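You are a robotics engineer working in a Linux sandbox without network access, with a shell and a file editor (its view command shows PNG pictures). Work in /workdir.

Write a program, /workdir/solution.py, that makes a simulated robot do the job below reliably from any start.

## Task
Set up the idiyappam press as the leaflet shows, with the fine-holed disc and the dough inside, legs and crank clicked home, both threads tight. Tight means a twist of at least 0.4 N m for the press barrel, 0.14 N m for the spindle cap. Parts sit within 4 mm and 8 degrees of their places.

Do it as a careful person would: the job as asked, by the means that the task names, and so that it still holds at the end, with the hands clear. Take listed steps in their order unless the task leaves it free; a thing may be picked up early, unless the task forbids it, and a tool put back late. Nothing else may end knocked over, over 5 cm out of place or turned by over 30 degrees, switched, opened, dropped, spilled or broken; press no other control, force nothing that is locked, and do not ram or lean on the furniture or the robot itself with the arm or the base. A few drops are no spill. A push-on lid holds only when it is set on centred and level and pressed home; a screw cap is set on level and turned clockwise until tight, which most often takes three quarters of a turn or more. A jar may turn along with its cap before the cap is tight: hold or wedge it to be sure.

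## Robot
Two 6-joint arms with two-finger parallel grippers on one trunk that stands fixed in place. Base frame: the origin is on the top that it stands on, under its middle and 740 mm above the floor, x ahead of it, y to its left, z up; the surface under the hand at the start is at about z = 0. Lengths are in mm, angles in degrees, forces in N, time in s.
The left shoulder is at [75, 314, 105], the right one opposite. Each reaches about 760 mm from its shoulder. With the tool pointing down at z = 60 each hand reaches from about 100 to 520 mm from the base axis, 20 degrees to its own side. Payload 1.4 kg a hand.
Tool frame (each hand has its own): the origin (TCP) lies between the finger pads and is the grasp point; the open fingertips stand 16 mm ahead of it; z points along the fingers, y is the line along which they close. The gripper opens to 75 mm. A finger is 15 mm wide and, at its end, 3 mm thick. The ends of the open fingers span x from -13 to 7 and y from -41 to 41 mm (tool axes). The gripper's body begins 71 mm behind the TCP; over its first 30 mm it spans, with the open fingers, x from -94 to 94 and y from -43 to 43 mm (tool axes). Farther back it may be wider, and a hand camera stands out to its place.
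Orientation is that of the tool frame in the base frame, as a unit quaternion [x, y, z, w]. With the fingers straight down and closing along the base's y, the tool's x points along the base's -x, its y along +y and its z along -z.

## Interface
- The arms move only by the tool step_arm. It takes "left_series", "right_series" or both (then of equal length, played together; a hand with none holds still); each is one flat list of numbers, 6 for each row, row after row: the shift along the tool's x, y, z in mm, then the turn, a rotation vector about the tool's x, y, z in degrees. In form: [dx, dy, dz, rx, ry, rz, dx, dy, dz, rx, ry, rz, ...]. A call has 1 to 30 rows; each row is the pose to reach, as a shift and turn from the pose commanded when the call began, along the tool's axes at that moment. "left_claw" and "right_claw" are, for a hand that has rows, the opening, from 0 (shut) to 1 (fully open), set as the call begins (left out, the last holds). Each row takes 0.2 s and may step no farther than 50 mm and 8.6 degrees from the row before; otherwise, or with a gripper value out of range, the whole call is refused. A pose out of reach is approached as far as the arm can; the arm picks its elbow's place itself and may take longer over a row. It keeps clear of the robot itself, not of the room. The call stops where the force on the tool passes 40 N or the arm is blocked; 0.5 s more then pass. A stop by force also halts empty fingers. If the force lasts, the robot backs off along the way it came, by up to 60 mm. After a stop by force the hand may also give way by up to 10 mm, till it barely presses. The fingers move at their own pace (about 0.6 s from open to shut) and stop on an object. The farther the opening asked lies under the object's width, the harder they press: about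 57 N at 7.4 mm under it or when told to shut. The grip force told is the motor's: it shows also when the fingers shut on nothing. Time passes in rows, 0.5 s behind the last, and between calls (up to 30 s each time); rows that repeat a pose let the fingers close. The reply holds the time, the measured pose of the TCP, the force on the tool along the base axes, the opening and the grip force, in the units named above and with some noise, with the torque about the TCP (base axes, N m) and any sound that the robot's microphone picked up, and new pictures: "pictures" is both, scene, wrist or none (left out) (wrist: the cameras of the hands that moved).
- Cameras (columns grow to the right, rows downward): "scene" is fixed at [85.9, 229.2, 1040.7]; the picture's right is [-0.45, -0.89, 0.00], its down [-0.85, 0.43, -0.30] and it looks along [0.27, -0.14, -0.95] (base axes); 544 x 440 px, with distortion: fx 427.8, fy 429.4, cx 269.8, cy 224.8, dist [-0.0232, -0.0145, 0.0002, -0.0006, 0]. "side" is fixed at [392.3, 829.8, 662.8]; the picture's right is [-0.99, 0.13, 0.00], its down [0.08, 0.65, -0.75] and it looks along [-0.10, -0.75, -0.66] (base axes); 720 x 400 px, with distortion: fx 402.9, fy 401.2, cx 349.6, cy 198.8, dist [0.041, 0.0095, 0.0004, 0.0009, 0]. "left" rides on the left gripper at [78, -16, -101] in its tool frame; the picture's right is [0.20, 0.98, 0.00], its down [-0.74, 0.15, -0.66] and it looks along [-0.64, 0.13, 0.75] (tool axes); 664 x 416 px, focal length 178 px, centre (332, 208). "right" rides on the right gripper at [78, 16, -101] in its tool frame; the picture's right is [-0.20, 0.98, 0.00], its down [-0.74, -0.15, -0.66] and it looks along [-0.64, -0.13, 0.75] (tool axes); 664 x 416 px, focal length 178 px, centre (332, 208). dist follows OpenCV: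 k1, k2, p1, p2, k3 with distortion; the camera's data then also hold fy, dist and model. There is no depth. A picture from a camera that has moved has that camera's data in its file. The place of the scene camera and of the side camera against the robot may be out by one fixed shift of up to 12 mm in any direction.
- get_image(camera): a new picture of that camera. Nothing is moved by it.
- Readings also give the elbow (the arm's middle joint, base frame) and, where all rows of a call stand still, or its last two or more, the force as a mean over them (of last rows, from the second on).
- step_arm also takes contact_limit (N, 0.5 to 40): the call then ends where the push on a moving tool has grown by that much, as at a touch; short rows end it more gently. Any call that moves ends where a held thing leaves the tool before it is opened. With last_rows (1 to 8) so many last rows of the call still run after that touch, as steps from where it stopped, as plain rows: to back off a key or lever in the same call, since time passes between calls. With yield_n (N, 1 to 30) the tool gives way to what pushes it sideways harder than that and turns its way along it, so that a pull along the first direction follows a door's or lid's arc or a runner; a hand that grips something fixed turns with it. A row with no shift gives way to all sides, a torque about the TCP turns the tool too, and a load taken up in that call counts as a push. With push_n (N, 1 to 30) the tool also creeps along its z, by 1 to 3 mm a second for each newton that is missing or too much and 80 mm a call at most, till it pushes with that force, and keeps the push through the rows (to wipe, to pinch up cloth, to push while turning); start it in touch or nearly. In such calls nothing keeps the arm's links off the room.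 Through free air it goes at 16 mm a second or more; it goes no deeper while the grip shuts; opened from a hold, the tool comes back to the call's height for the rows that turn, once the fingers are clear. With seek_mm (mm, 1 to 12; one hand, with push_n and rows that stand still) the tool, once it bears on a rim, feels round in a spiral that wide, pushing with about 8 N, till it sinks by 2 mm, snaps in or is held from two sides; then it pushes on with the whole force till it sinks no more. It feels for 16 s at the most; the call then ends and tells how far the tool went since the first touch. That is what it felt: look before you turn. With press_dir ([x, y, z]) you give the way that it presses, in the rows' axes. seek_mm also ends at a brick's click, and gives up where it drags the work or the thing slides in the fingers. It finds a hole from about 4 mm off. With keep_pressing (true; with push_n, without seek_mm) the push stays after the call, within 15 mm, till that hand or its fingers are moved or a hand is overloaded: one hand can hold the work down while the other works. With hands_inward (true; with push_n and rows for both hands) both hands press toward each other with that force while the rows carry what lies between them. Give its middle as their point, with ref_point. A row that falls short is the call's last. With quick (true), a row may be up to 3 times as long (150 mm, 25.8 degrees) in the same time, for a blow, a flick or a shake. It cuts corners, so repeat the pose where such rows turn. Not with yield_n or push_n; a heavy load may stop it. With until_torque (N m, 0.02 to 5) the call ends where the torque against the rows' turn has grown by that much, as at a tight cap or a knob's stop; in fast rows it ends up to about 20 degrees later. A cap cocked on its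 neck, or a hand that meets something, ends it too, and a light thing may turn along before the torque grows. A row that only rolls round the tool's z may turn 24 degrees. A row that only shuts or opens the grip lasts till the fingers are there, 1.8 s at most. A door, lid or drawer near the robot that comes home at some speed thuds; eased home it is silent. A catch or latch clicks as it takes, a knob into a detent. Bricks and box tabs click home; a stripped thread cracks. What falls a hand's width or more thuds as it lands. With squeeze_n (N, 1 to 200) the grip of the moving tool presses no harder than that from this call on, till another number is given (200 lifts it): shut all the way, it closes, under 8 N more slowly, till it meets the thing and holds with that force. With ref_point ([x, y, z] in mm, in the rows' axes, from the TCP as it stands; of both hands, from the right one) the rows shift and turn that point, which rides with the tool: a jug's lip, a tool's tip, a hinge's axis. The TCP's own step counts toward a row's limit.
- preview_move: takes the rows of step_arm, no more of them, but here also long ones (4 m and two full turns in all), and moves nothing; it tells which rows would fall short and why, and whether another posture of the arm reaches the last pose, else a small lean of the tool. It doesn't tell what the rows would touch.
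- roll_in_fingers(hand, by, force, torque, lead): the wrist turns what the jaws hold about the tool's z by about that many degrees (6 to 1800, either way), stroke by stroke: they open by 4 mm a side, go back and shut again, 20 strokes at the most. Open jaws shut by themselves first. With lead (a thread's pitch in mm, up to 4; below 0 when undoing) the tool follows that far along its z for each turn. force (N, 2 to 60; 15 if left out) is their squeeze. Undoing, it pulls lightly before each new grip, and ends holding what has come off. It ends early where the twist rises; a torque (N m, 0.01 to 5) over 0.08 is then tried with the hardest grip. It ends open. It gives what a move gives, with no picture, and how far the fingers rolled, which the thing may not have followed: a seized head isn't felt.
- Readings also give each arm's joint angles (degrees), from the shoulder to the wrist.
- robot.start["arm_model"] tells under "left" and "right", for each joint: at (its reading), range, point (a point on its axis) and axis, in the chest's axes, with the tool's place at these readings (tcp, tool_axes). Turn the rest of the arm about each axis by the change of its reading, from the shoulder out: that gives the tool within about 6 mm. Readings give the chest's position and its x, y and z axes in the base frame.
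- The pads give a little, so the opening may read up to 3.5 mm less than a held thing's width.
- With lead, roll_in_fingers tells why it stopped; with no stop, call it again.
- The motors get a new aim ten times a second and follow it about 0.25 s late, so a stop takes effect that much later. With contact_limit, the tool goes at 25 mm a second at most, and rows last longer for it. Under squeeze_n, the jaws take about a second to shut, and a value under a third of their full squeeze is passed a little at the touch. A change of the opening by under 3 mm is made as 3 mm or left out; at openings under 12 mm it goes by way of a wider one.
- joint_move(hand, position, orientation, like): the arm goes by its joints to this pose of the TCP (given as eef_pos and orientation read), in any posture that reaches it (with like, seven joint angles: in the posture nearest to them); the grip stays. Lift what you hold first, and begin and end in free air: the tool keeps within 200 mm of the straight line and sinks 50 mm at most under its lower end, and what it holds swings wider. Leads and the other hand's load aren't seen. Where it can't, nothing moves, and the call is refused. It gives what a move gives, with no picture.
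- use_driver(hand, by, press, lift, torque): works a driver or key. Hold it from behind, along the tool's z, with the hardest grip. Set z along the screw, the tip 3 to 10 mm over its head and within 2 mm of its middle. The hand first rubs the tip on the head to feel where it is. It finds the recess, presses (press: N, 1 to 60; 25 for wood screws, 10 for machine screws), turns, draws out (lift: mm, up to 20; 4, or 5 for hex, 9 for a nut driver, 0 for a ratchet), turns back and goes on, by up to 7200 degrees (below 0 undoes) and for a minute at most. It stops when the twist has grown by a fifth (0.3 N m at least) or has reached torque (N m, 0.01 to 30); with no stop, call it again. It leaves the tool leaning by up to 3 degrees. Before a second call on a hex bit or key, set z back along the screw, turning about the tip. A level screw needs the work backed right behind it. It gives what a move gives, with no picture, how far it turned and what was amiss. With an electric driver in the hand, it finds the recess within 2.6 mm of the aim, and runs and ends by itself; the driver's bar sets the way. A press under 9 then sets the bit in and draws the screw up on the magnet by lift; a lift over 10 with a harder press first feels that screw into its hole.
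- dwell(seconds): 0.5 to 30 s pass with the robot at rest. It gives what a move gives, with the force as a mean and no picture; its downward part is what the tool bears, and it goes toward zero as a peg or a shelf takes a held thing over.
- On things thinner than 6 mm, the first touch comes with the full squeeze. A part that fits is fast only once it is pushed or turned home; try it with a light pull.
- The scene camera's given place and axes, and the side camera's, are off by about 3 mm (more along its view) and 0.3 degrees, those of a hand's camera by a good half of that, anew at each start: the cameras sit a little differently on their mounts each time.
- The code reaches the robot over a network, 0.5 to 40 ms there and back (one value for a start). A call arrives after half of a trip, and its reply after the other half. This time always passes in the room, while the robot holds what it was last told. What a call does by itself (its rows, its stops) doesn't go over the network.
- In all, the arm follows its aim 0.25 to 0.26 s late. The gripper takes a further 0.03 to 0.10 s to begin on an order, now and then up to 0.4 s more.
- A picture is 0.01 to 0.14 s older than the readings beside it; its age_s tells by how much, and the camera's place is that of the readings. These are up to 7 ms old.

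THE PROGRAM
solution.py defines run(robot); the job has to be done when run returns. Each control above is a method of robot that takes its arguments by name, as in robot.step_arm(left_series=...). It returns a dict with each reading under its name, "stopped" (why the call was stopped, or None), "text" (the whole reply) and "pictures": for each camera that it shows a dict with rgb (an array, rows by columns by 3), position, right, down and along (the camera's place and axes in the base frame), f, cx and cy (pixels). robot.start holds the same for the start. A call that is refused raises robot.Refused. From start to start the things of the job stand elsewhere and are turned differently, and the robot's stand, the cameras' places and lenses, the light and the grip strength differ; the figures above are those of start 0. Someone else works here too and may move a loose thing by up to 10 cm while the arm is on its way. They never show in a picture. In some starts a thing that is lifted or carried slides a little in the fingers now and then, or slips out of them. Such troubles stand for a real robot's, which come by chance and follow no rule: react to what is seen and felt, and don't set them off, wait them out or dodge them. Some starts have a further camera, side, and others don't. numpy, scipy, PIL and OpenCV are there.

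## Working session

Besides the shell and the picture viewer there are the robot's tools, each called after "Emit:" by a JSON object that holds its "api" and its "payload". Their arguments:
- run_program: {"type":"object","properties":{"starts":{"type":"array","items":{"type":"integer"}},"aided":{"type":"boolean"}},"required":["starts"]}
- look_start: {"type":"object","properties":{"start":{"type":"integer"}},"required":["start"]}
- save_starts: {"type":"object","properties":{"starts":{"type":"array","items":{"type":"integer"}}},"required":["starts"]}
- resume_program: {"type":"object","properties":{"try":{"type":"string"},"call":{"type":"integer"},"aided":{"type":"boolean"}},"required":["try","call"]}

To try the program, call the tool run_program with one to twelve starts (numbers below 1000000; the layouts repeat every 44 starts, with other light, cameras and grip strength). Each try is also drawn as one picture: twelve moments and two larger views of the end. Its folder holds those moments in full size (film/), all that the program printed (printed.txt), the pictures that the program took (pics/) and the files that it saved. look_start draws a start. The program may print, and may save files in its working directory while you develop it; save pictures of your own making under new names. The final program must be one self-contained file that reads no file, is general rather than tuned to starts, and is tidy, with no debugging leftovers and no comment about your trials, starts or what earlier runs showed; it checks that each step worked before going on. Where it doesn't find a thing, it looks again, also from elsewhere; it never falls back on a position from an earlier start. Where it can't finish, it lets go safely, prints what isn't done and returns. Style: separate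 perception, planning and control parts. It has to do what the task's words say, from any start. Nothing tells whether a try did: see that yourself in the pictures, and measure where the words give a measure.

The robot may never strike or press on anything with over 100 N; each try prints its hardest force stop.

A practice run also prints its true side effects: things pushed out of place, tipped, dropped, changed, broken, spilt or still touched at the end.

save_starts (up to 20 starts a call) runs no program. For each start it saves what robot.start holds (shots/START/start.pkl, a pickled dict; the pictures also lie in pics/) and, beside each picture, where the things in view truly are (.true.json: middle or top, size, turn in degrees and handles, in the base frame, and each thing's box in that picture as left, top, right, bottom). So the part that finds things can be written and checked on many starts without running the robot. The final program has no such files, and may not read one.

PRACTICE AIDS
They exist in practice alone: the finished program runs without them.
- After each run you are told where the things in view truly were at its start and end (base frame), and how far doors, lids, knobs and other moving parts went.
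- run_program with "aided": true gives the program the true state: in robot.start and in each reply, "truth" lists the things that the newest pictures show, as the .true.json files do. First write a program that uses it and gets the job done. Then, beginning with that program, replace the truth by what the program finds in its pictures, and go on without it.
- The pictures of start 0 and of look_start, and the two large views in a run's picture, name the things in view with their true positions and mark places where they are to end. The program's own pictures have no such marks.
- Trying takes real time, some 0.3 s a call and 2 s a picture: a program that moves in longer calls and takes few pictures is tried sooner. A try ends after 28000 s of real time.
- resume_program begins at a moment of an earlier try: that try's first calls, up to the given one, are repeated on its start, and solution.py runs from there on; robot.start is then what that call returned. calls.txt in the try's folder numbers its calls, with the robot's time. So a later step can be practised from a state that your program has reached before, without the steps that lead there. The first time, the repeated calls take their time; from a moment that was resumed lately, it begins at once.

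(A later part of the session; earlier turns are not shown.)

```bash
cd /workdir; awk '$1>=48 && $1<=104' runs/036_start323/out.txt | grep -v found | cut -c1-185
```

```text
  48  travel right [ 112.7 -547.7  230.4] -78 22 gap 75.0
  48  left [-0.2 -0.2  0.6  4.5  0.1  1.1 -1.6 -1.6  1.6 -0.1  0.   0.1 21.7 -7.5 -3.5 -0.1 -0.4 -0. ]
  48  right [ 0.3  0.3  0.2  0.5  1.4 -1.7 -1.6  0.1  0.1  0.  -0.  -0.   3.7 -6.3 -0.4  0.1 -0.8  0. ]
  48  cpu 54.06
  48  === STEP 0 leg clock 96.3 cpu 54.06
  49  travel left [413.1 584.4 120. ] 54 10 gap 40.0
  51  sight_part 0.43 leg@[412.9 584.1   6.9] err[ 2.9 -7.9 -0.1] yaw0.0 tilt 0.0/0 trim [ 1.6  0.4  2.2  0.4  0.4 -1.3]
  52  approach z 96.93 miss [-2.3  0.9 -1.9] [-0.3  0.2  0.3] F [6.4 6.1 3.2] gap 40.0
  53  approach z 84.93 miss [ 0.4 -0.2 -0.4] [-0.2  0.3 -0. ] F [5.2 5.6 2.2] gap 40.0
  54  sight_part 0.49 leg@[412.9 584.3   6.9] err[ 2.9 -7.7 -0.1] yaw0.0 tilt 0.0/0 trim [ 0.2  0.4  1.4 -0.8  0.5 -1.4]
  55  approach z 79.86 miss [-0.  -0.7 -1.5] [-0.2  0.3 -0. ] F [5.7 3.9 1.9] gap 40.0
  56  approach z 74.86 miss [-0.3 -0.9  0.1] [-0.1  0.3 -0. ] F [5.7 4.1 1.5] gap 40.0
  57  fingers 0 -> 13.2
  59  travel left [367.9 161.9 102.8] -24 10 gap 13.1
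  60  sight_held 0.39 [-3.1  1.5 -0.7] [ 1.   1.9 -0. ] 0.44 [  2.9   0.1 -10.4] [-0.4 -2.7  0.7]
  60  sight_press 0.6 board@[306.5 155.6  -0. ] err[ 1.5 -8.4 -0. ] yaw-0.2 tilt 0.0/0 trim [ 0.   0.8  0.2 -2.3  0.2 -0.1]
  60  TRUE-taken [-1.7  0.2 -2.7] tilt 3 0.76 TRUE-grip [ 0.   0.2 -1.9] 2.88
  61  approach z 30.0 miss [ 0.7 -0.6 -0.4] [ 0.2 -0.4  0.2] F [ 3.7 -1.1  1. ] gap 13.1
  62  approach z 25.0 miss [ 0.2 -0.1 -1.2] [ 0.3 -0.1 -0. ] F [-0.5 -0.4  0.6] gap 13.1
  63  sight_held 0.34 [-3.3  1.7 -0.3] [ 1.3  2.3 -0. ] 0.43 [ 3.2 -0.1 -9.8] [-0.4 -2.5  1.7]
  63  sight_press 0.61 board@[306.5 155.5  -0. ] err[ 1.5 -8.5 -0. ] yaw-0.3 tilt 0.0/0 trim [-0.6  0.7 -1.2 -1.4  0.5 -0.7]
  63  TRUE-taken [-1.4 -0.3 -2.4] tilt 1 2.18 TRUE-grip [-2.4 -0.8  7.6] 4.71
  64  approach z 13.0 miss [ 0.9  0.7 -1.2] [ 0.  -0.2  0.1] F [-6.7  2.3 -3.3] gap 13.1
  65  approach z 7.0 miss [0.8 0.3 4.4] [ 0.1 -0.2 -0. ] F [1.5 0.5 5.3] gap 13.1
  66  press 3 hd -25.88 lag 0.11 miss [1.  1.6 2.4] z 11.79 F [ 1.9 -1.   4.8] M 0.02 gap 13.1
  67  press 6 hd -25.88 lag -0.01 miss [0.5 0.8 1.8] z 11.25 F [ 1.1 -0.9  6.1] M -0.03 gap 13.1
  68  press 9 hd -25.88 lag -0.02 miss [0.2 0.5 1.6] z 10.97 F [ 0.4 -0.4  8.3] M -0.05 gap 13.1
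  69  press 12 hd -25.88 lag -0.03 miss [0.1 0.6 1. ] z 10.45 F [-0.5  0.  10.9] M 0.0 gap 13.1
  70  press 6 hd -25.88 lag 0.08 miss [0.8 1.5 4.2] z 11.25 F [ 1.4 -1.3  8.6] M 0.0 gap 13.1
  71  press 10 hd -25.88 lag -0.1 miss [0.1 0.7 3.7] z 10.69 F [ 1.6  0.3 10. ] M -0.04 gap 13.1
  72  press 14 hd -25.88 lag -0.09 miss [-0.1  0.4  2.6] z 9.61 F [-1.1  1.4 13.6] M 0.0 gap 13.1
  73  press 17 hd -25.88 lag -0.04 miss [-0.3  0.3  2.3] z 9.27 F [ 1.1 -0.1 17.8] M -0.01 gap 13.1
  74  press 20 hd -25.88 lag -0.04 miss [-0.6  0.4  1.8] z 8.84 F [-1.2  1.4 18.9] M 0.0 gap 13.1
  75  press 23 hd -25.88 lag -0.08 miss [-0.4  0.5  1.5] z 8.48 F [-0.7  0.5 22.1] M -0.01 gap 13.1
  76  press 26 hd -25.88 lag -0.2 miss [-0.6 -0.4  0.9] z 7.9 F [-2.5  1.9 22.5] M -0.03 gap 13.1
  77  press 29 hd -25.88 lag -0.09 miss [-0.6  0.4 -2.2] z 4.78 F [-1.8  0.6 24.1] M 0.01 gap 13.1
  78  press 32 hd -25.88 lag -0.13 miss [ 1.4 -1.7 -4.4] z 2.56 F [-0.5  0.3 27.3] M 0.0 gap 13.1
  79  press 35 hd -25.88 lag -0.02 miss [11.8 -5.9 -8.4] z -1.35 F [ 2.  -0.4 25.3] M -0.02 gap 13.2
  79  !!! SETBACK the leg does not click home
  80  PUT DOWN [412.9 584.3   6.9] 0.0
  81  travel left [413.2 584.6 129.6] 52 8 gap 13.0
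  83  sight_part 0.54 tray@[339.7 460.5   0. ] err[ 2.7 -7.5  0. ] yaw0.4 tilt 0.0/0 | tray@[ 337.9 -120.4    0. ] err[   0.9 -588.4    0. ] yaw-19.5 tilt 0.0/0 trim [ 1.1  1.4  2.   3.
  84  approach z 46.86 miss [37.7 33.5 -0.2] [ 5.5 -6.5  0.6] F [ 2.2  2.7 -1.9] gap 13.0
  85  approach z 41.86 miss [19.9 18.2 -1.7] [ 2.9 -3.6  0.6] F [ 7.4  6.1 -0.3] gap 13.0
  86  approach z 36.86 miss [12.4 10.5 -0.7] [ 1.7 -2.2  0.6] F [5.8 5.6 0.3] gap 13.0
  87  approach z 31.86 miss [ 0.9  0.8 -0.9] [ 0.  -0.3  0.6] F [6.5 5.9 2.1] gap 13.0
  88  approach z 26.86 miss [2.1 1.9 0.5] [ 0.1 -0.6  0.6] F [4.1 3.2 0.8] gap 13.0
  89  approach z 21.86 miss [ 1.1  0.8 -1.9] [-0.2 -0.3  0.6] F [5.8 4.9 2.2] gap 13.0
  90  approach z 16.86 miss [ 0.5  0.8 -1. ] [-0.1 -0.4  0.6] F [5.6 4.6 2.2] gap 13.0
  91  approach z 9.86 miss [ 0.1 -0.3 -0.5] [-0.2 -0.3  0.6] F [6.3 4.6 1.7] gap 13.0
  92  approach z 6.86 miss [ 2.1 -0.2  1.1] [ 0.1 -0.4  0.5] F [-5.9 -5.  -3.6] gap 13.0
  93  approach z 4.86 miss [-2.3 -2.9 -3.3] [-0.9  0.6  0.6] F [ 1.9  1.1 -0.3] gap 13.0
  94  press 0.0 hd 52.75 lag -0.24 miss [ 0.8 -0.7  1.1] z 2.65 F [-4.2 -4.6 -4.2] M 0.0 gap 13.0
  95  fingers 36 -> 36.0
  96  > ['heard: thud, thud']
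  97  travel left [129.3 519.7 221.5] 77 17 gap 36.0
  97  LOOK AGAIN 6
  98  travel left [243.2 527.5 165. ] -19 28 gap 75.0
 100  travel left [255. 418. 165.] 31 28 gap 75.0
 102  travel left [346.5 356.8 165. ] 81 28 gap 75.0
 104  travel left [350.7 229.8 165. ] -83 28 gap 75.0
```

```bash
cd /workdir; grep -nE "SETBACK|NEW|stock|STEP|sight_fitted" runs/036_start326/out.txt | head -32 | cut -c1-170
```

```text
44:  48  === STEP 0 leg clock 95.7 cpu 52.13
73:  73  sight_fitted 0.46 leg@[428.8 178.2   5.2] err[14.8  1.2 -1.8] yaw0.0 tilt 0.3/0 off [ 1.  -0.3 -1.8]
74:  73  === STEP 1 leg clock 155.8 cpu 53.96
103:  98  sight_fitted 0.44 leg@[350.9 103.    6.7] err[13.9  1.  -0.3] yaw0.0 tilt 0.2/0 off [ 0.3 -0.3 -0.3]
104:  98  === STEP 2 leg clock 189.3 cpu 56.06
133: 124  sight_fitted 0.44 leg@[324.3 207.5   6.7] err[14.3  1.5 -0.3] yaw-0.0 tilt 0.3/0 off [ 0.3  0.4 -0.3]
134: 124  === STEP 3 dish clock 223.5 cpu 58.02
137: 126  !!! SETBACK the dish is not where it was
154: 156  stock cpu 74.53 missing {}
155: 156  NEW board@[367.7 163.2  -0. ] err[13.7  2.2 -0. ] yaw-0.6 tilt 0.0/0
156: 156  NEW dish@[374.8 532.5   4. ] err[14.8  3.5  0. ] yaw0.0 tilt 0.0/0
157: 156  === STEP 3 dish clock 288.4 cpu 74.53
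194: 190  sight_fitted 0.75 dish@[369.6 165.   20. ] err[13.6  2.   0. ] yaw0.0 tilt 0.0/0 off [2.  1.6 0. ]
195: 190  === STEP 4 bracket clock 340.4 cpu 77.71
220: 212  sight_fitted 0.57 bracket@[367.3 163.2  90.4] err[13.3  2.3  0.4] yaw-0.0 tilt 0.3/0 off [-0.1 -0.1  0.4]
221: 212  === STEP 5 disc clock 368.6 cpu 80.58
243: 232  sight_fitted 0.62 disc@[367.9 163.6  94.2] err[13.9  2.6 -0.8] yaw-0.0 tilt 1.9/0 off [ 0.8  0.4 -0.8]
244: 232  === STEP 6 barrel clock 394.2 cpu 83.07
268: 254  sight_fitted 0.68 barrel@[366.8 162.7 105.6] err[13.9  2.2  0.6] yaw1.2 tilt 0.2/0 off [-0.4 -0.6  0.6]
269: 254  === STEP 7 barrel clock 423.0 cpu 85.97
422: 417  === STEP 8 dough clock 699.5 cpu 91.1
450: 442  sight_fitted 0.15 dough@[366.5 160.6  98.7] err[ 20.5  -4.4 -27.3] yaw-0.0 tilt 1.2/3 off [-0.8 -1.8 -0.3]
451: 442  !!! SETBACK the dough does not show in its place
468: 472  stock cpu 205.72 missing {'dough': 1}
469: 472  NEW board@[368. 162.   0.] err[14.  1.  0.] yaw-0.5 tilt 0.0/0
470: 472  === STEP 8 dough clock 805.0 cpu 205.72
473: 474  sight_fitted 0.13 dough@[368.  161.7  99.4] err[  17.  -215.3   86.4] yaw0.0 tilt 0.3/0 off [ 0.1 -0.8  0.4]
474: 474  !!! SETBACK the dough is not to be found
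493: 507  stock cpu 333.37 missing {'dough': 1}
494: 507  NEW board@[367.7 161.9   0. ] err[13.7  0.9  0. ] yaw-0.5 tilt 0.0/0
495: 507  === STEP 8 dough clock 907.7 cpu 333.38
498: 509  sight_fitted 0.1 dough@[367.9 161.5  98.8] err[  16.9 -215.5   85.8] yaw0.0 tilt 0.1/0 off [-0.3  0.1 -0.2]
```

```bash
cd /workdir; ls; wc -l src/*.py; cat src/s80_job.py
```

```text
dev
pics
runs
shots
solution.py
src
start0
tmp
tools
    21 src/s00_head.py
   150 src/s10_geom.py
   316 src/s20_models.py
   328 src/s30_vision.py
   161 src/s40_search.py
   304 src/s50_bench.py
   324 src/s60_plan.py
   264 src/s70_control.py
   334 src/s80_job.py
  2202 total
# ======================================================================================
# The job
# ======================================================================================

ATTEMPTS = 8               # at one step
MOST_TURN = 1700.0         # of a thread before it counts as not taking
HOPS = [np.zeros(3)] * 2 + [polar(1.5, angle) for angle in (0, 180, 90, 270)]    # aims round a goal


class Job:
    """Builds the press step by step, and checks each step."""

    def __init__(self, robot):
        self.body = Body(robot)
        self.arms, self.bench = self.body.arms, None
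        self.out = None                    # the arm that is away from its rest
        self.tight = set()                 # the kinds of parts that have been screwed tight
        self.setbacks = collections.Counter()

    # ---- getting about ----

    def space(self, arm):
        """What is in an arm's way; as long as the table is unknown, the hands stay high and near."""
        return Space.around(self.bench, arm.held) if self.bench else Space([], back=480, floor=125)

    def travel(self, arm, tool, gap=None):
        """Takes a hand through free air to a pose; the other one makes way first."""
        if self.out not in (None, arm):
            self.park()
        self.out = arm
        if arm.adrift:
            arm.anchor()
        arm.trim = np.zeros(6)
        hulls = hand_hulls(max(arm.gap, gap or 0))
        if arm.held:
            hulls += Thing(arm.held.kind, arm.grip).hulls()
        corners = route(arm, self.space(arm), hulls, arm.aim, arm.aim_for(tool))
        arm.follow(corners, 28 if arm.held else 45, rest=2, gap=gap)

    def park(self):
        if self.out:
            self.travel(self.out, rest_pose(self.out))
            self.out = None

    # ---- looking over the table ----

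    def look_round(self, arm, board, count):
        views = []
        for tool in survey_poses(arm, self.space(arm), board.place, count):
            self.travel(arm, tool, Arm.OPENING)
            views.append(arm.view())
        self.park()
        return views

    def survey(self):
        """Finds the things, and by them the errors of the cameras and the arms."""
        for arm in self.arms:
            if arm.adrift:
                arm.aim = arm.motors(shifted(arm.tool, 15 * UP))
            self.travel(arm, rest_pose(arm))
            self.out = None
        scene = self.body.scene()
        bench, views = Bench(scene), []
        for arm in self.arms:
            taken = self.look_round(arm, bench.board, 10 + self.setbacks.total())
            bench.calibrate(arm.rig, taken, scene)
            views += taken
        rigs = [scene.rig] + [arm.rig for arm in self.arms]
        bench.find_trays_again([scene, *views])
        bench.adjust([scene, *views], (4, 3, 2), rigs)
        bench.find_kit(views)
        bench.adjust([scene, *views], (3, 2, 1.5), rigs)
        bench.choose_disc(views)
        bench.note_stands()
        self.bench = bench

    def look_again(self, count):
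        views = [view for arm in self.arms for view in self.look_round(arm, self.bench.board, count)]
        self.bench.take_stock(views, self.body.scene())

    # ---- taking a part ----

    def take(self, grasp, part):
        """Comes down on a part, looking twice on the way, grips it and lifts it free."""
        arm, how = grasp.arm, grasp.how
        lift = lift_of(self.bench, part)
        self.travel(arm, grasp.on(part, lift), how.opening)
        view = arm.view()
        self.bench.sight_part(view, part)
        self.bench.sight_neighbours(view, part)
        for height in (*np.arange(lift, 30, -15)[1:], 22, 10):
            arm.approach(grasp.on(part, height))
        self.bench.sight_part(arm.view(), part)
        arm.approach(grasp.on(part, 5))
        if settled := arm.settle(grasp.on(part)):
            arm.set_fingers(0, how.squeeze)
        if not (settled and arm.grips(how.width)):
            self.bench.misses.append(grasp.on(part))
            raise Setback(f"the fingers miss the {part.kind}")
        arm.hold(part, how)
        arm.rise(lift)
        arm.check_grip(part.kind, how.width)

    def put_down(self, arm, end):
        """Brings the held part over a pose, lowers it till it touches, and lets go."""
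        def tool(height):
            return shifted(end, height * UP) @ inverse(arm.grip)

        part, lift = arm.held, lift_of(self.bench, Thing(arm.held.kind, end))
        self.travel(arm, tool(lift))
        part.pose = arm.tool @ arm.grip
        self.bench.sight(arm.view(), self.bench.trays, np.zeros(6), [part])
        for height in (*np.arange(lift - 5, 6, -5), 3, 0, -2):
            arm.approach(tool(height), arm.grip[:3, 3])
            if arm.foot_height() > end[2, 3] + height + 3.5:
                break
        part.pose = end
        arm.let_go(arm.how.parting)
        arm.rise(lift)

    # ---- setting it in ----

    def aim_in(self, arm, yaw, height):
        """The tool's pose that has the held part upright over its goal, its foot at a height."""
        goal = self.bench.goal(arm.held.kind)
        if arm.held.kind == "bracket":
            yaw += wrap(yaw_of(goal) - yaw, 120)
        return upright((*goal[:2, 3], height), yaw) @ inverse(arm.grip)

    def sight_both(self, arm, doubt):
        """Refits the held part and the press in one picture; a slide is believed if it shows clearly."""
        arm.check_grip(arm.held.kind, arm.how.width)
        view = arm.view()
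        masks, view.own_hulls = view.own_hulls, gripper_hulls(arm.gap + 2)
        steady, slid = sight_held(view, arm.held.kind, arm.taken)
        view.own_hulls = masks
        quality, grip = slid if slid[0] > steady[0] + (0.02 if doubt else 0.07) else steady
        if quality < GLIMPSED + 0.03:
            raise Setback(f"the {arm.held.kind} does not show in the fingers")
        arm.grip, arm.held.pose = grip, view.tool @ grip
        self.bench.sight_press(view, [arm.held])

    def set_in(self, arm, yaw):
        """Brings the held part into its place, lets go, and checks that it is there."""
        part, how = arm.held, HANDLING[arm.held.kind]
        top, tool = how.entry + ABOVE_ENTRY, functools.partial(self.aim_in, arm, yaw)
        self.body.heard = ""
        self.travel(arm, tool(top))
        for attempt, hop in enumerate(HOPS):
            self.sight_both(arm, attempt % 2)
            for height in (10, 5):
                arm.approach(shifted(tool(how.entry + height), hop), arm.grip[:3, 3])
            self.sight_both(arm, attempt % 2)
            if self.lower(arm, lambda height: shifted(tool(height), hop)):
                break
            arm.rise(top - arm.foot_height())
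        else:
            raise Setback(f"the {part.kind} does not go in")
        if part.kind in CLICKING:
            self.click(arm, tool(how.home), how.push)
        part.pose = arm.tool @ arm.grip
        self.bench.seat(part)
        arm.let_go(how.parting)
        arm.rise(max(top - how.let_go, 25))
        self.bench.confirm(arm.view(), part)

    @staticmethod
    def lower(arm, tool):
        """Lowers the held part into the press, pushing where it catches; tells whether it went in."""
        how = HANDLING[arm.held.kind]
        start = how.entry + 5
        for height in np.linspace(start, how.let_go, 1 + int(np.ceil((start - how.let_go) / 6)))[1:]:
            if arm.foot_height() > height + 1.5 or height == how.let_go:
                arm.approach(tool(height), arm.grip[:3, 3])
            level = arm.foot_height()
            for force in range(3, min(how.push, 12) + 1, 3):
                if arm.foot_height() > max(height + 3, level - 2.5):
                    arm.press([tool(level - 2)], force, rest=2)
            if arm.foot_height() > max(height + 5.5, level - 2.5):
                return level < how.inside
        if how.let_go == how.home or arm.held.kind in THREADS:
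            arm.press([tool(how.let_go)], min(how.push, 6), rest=2)
        return arm.foot_height() < how.inside

    def click(self, arm, tool, usual):
        """Pushes harder and harder till the held part is heard to snap home."""
        with contextlib.suppress(Stopped):
            for force in (10, *np.arange(usual - 8, usual + 15, 3)):
                if "snap" not in self.body.heard and arm.force[2] < 33:
                    arm.press([tool], force, rest=2)
        if "snap" not in self.body.heard:
            raise Setback(f"the {arm.held.kind} does not click home")

    def look_inside(self, kind):
        """Looks whether a part that is nowhere else has fallen into its place in the press."""
        how, part = HANDLING[kind], Thing(kind, self.bench.goal(kind))
        above = Thing(kind, shifted(part.pose, (how.entry + ABOVE_ENTRY - how.home) * UP))
        grasp = plan_regrip(self.arms, self.bench, above, 0.0)
        self.travel(grasp.arm, grasp.tool(above.place), Arm.OPENING)
        view = grasp.arm.view()
        self.bench.sight_press(view)
        return self.bench.find_inside(view, kind)

    def fit_part(self, kind):
        """Fetches the next part of a kind from wherever it is, and sets it in."""
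        parts = [thing for thing in self.bench.loose if thing.kind == kind]
        if self.bench.missing(kind) and (kind == "leg" or not parts) and self.look_inside(kind):
            return
        if not parts:
            raise Setback(f"the {kind} is not to be found")
        part = min(parts, key=lambda thing: (not self.bench.on_board(thing), thing.place[0]))
        if part.fallen:
            self.right(part)
            return
        grasp, turn = plan_transfer(self.arms, self.bench, part, self.bench.goal(kind))
        self.take(grasp, part)
        self.set_in(grasp.arm, yaw_of(part.pose) + turn)

    def right(self, part):
        """Takes up a fallen part; unless it can go straight in, it is put down to be taken anew."""
        grasp, end = plan_righting(self.arms, self.bench, part)
        self.take(grasp, part)
        if self.bench.on_board(end):
            self.set_in(grasp.arm, yaw_of(end.pose))
        else:
            self.put_down(grasp.arm, end.pose)
            raise Setback(f"the {part.kind} had fallen over")

    # ---- screwing ----

    def screw(self, kind):
        """Turns a part clockwise, stroke by stroke, till the twist tells that it is tight."""
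        part, how, thread = self.bench.fitted(kind)[0], HANDLING[kind], THREADS[kind]
        grasp = plan_regrip(self.arms, self.bench, part, thread.push, STROKE)
        arm, gauge, turned = grasp.arm, TwistGauge(thread.twist), 0.0
        self.travel(arm, grasp.tool(part.place + 25 * UP), how.opening)
        self.bench.sight_press(arm.view())
        arm.approach(grasp.tool(part.place + 12 * UP))
        while turned < MOST_TURN:
            for height in (4, 1, 0):
                arm.approach(grasp.tool(part.place + height * UP))
            arm.set_fingers(0)
            arm.check_grip(kind, how.width)
            start = heading_of(arm.tool)
            angle = self.stroke(grasp, part, gauge, turned)
            centre = apply(arm.tool, TIP)
            arm.let_go(how.opening)
            made = wrap(start - heading_of(arm.tool))
            turned += made
            height = max(how.let_go - PITCH * turned / 360, how.home)
            part.pose = upright((*part.place[:2], height), yaw_of(part.pose) - made)
            if gauge.tight:
                break
            arm.go([grasp.tool(part.place + 6 * UP, -back) for back in np.linspace(angle, 0, 7)])
        else:
            raise Setback(f"the {kind} does not get tight")
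        self.tight.add(kind)
        arm.rise(25)
        self.bench.sight_screwed(arm.view(), part, centre)

    @staticmethod
    def stroke(grasp, part, gauge, turned):
        """Turns the gripped part by one stroke, more slowly toward the thread's end; gives the angle."""
        arm, angle = grasp.arm, 0.0
        while angle < STROKE + 10 * gauge.binding and not gauge.tight:
            step = 2.0 if gauge.binding else 8.0 if turned + angle > 850 else 24.0
            push = THREADS[part.kind].push if gauge.binding else 4.5
            foot = np.r_[part.place[:2], apply(arm.tool, TIP)[2] - grasp.how.height]
            tools = [grasp.tool(foot, -ahead) for ahead in np.arange(angle + step, angle, -8)[::-1]]
            arm.press(tools, push, 24.0, rest=2)
            gauge.read(arm.torque[2])
            angle += step
        return angle

    # ---- the order of things ----

    def remaining(self):
        """The steps that are still to do, each as its name and its action."""
        if self.bench is None:
            yield "look over the table", self.survey
        for kind in HOSTS:
            names = ["leg 1", "leg 2", "leg 3"] if kind == "leg" else [f"the {kind}"]
            for name in names[len(self.bench.fitted(kind)) if self.bench else 0:]:
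                yield f"set in {name}", functools.partial(self.fit_part, kind)
            if kind in THREADS and kind not in self.tight:
                yield f"screw the {kind} tight", functools.partial(self.screw, kind)

    def withdraw(self):
        """Puts back what the working hand still holds, and takes the hand out of the way."""
        arm = self.out
        if arm and arm.held and arm.held in self.bench.loose and arm.gap > 0.4:
            arm.held.pose = arm.tool @ arm.grip
            arm.rise(lift_of(self.bench, arm.held))
            self.put_down(arm, arm.source)
        elif arm:
            arm.held = None
            if arm.shut:
                arm.let_go(arm.gap + 15)
            arm.rise(HOVER)
        self.park()

    def work(self):
        """Goes through the steps; after a setback it takes stock of the table before it goes on."""
        upset = False
        while step := next(self.remaining(), None):
            name, action = step
            try:
                if upset:
                    self.withdraw()
                    if self.bench:
                        self.look_again(5 + self.setbacks[name] % 4)
                else:
                    action()
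                upset = False
            except (Setback, np.linalg.LinAlgError) as setback:
                print(f"Setback ({name}): {setback}")
                upset = True
                self.setbacks[name] += 1
                if self.setbacks[name] == ATTEMPTS:
                    return
        self.park()


def run(robot):
    job = Job(robot)
    try:
        job.work()
    except Exception as error:
        print(f"Broken off: {error!r}")
    for _ in range(3):
        with contextlib.suppress(Setback):
            job.withdraw()
    undone = [name for name, _ in job.remaining()]
    print("Not done: " + ", ".join(undone) if undone else "The press is set up.")
```

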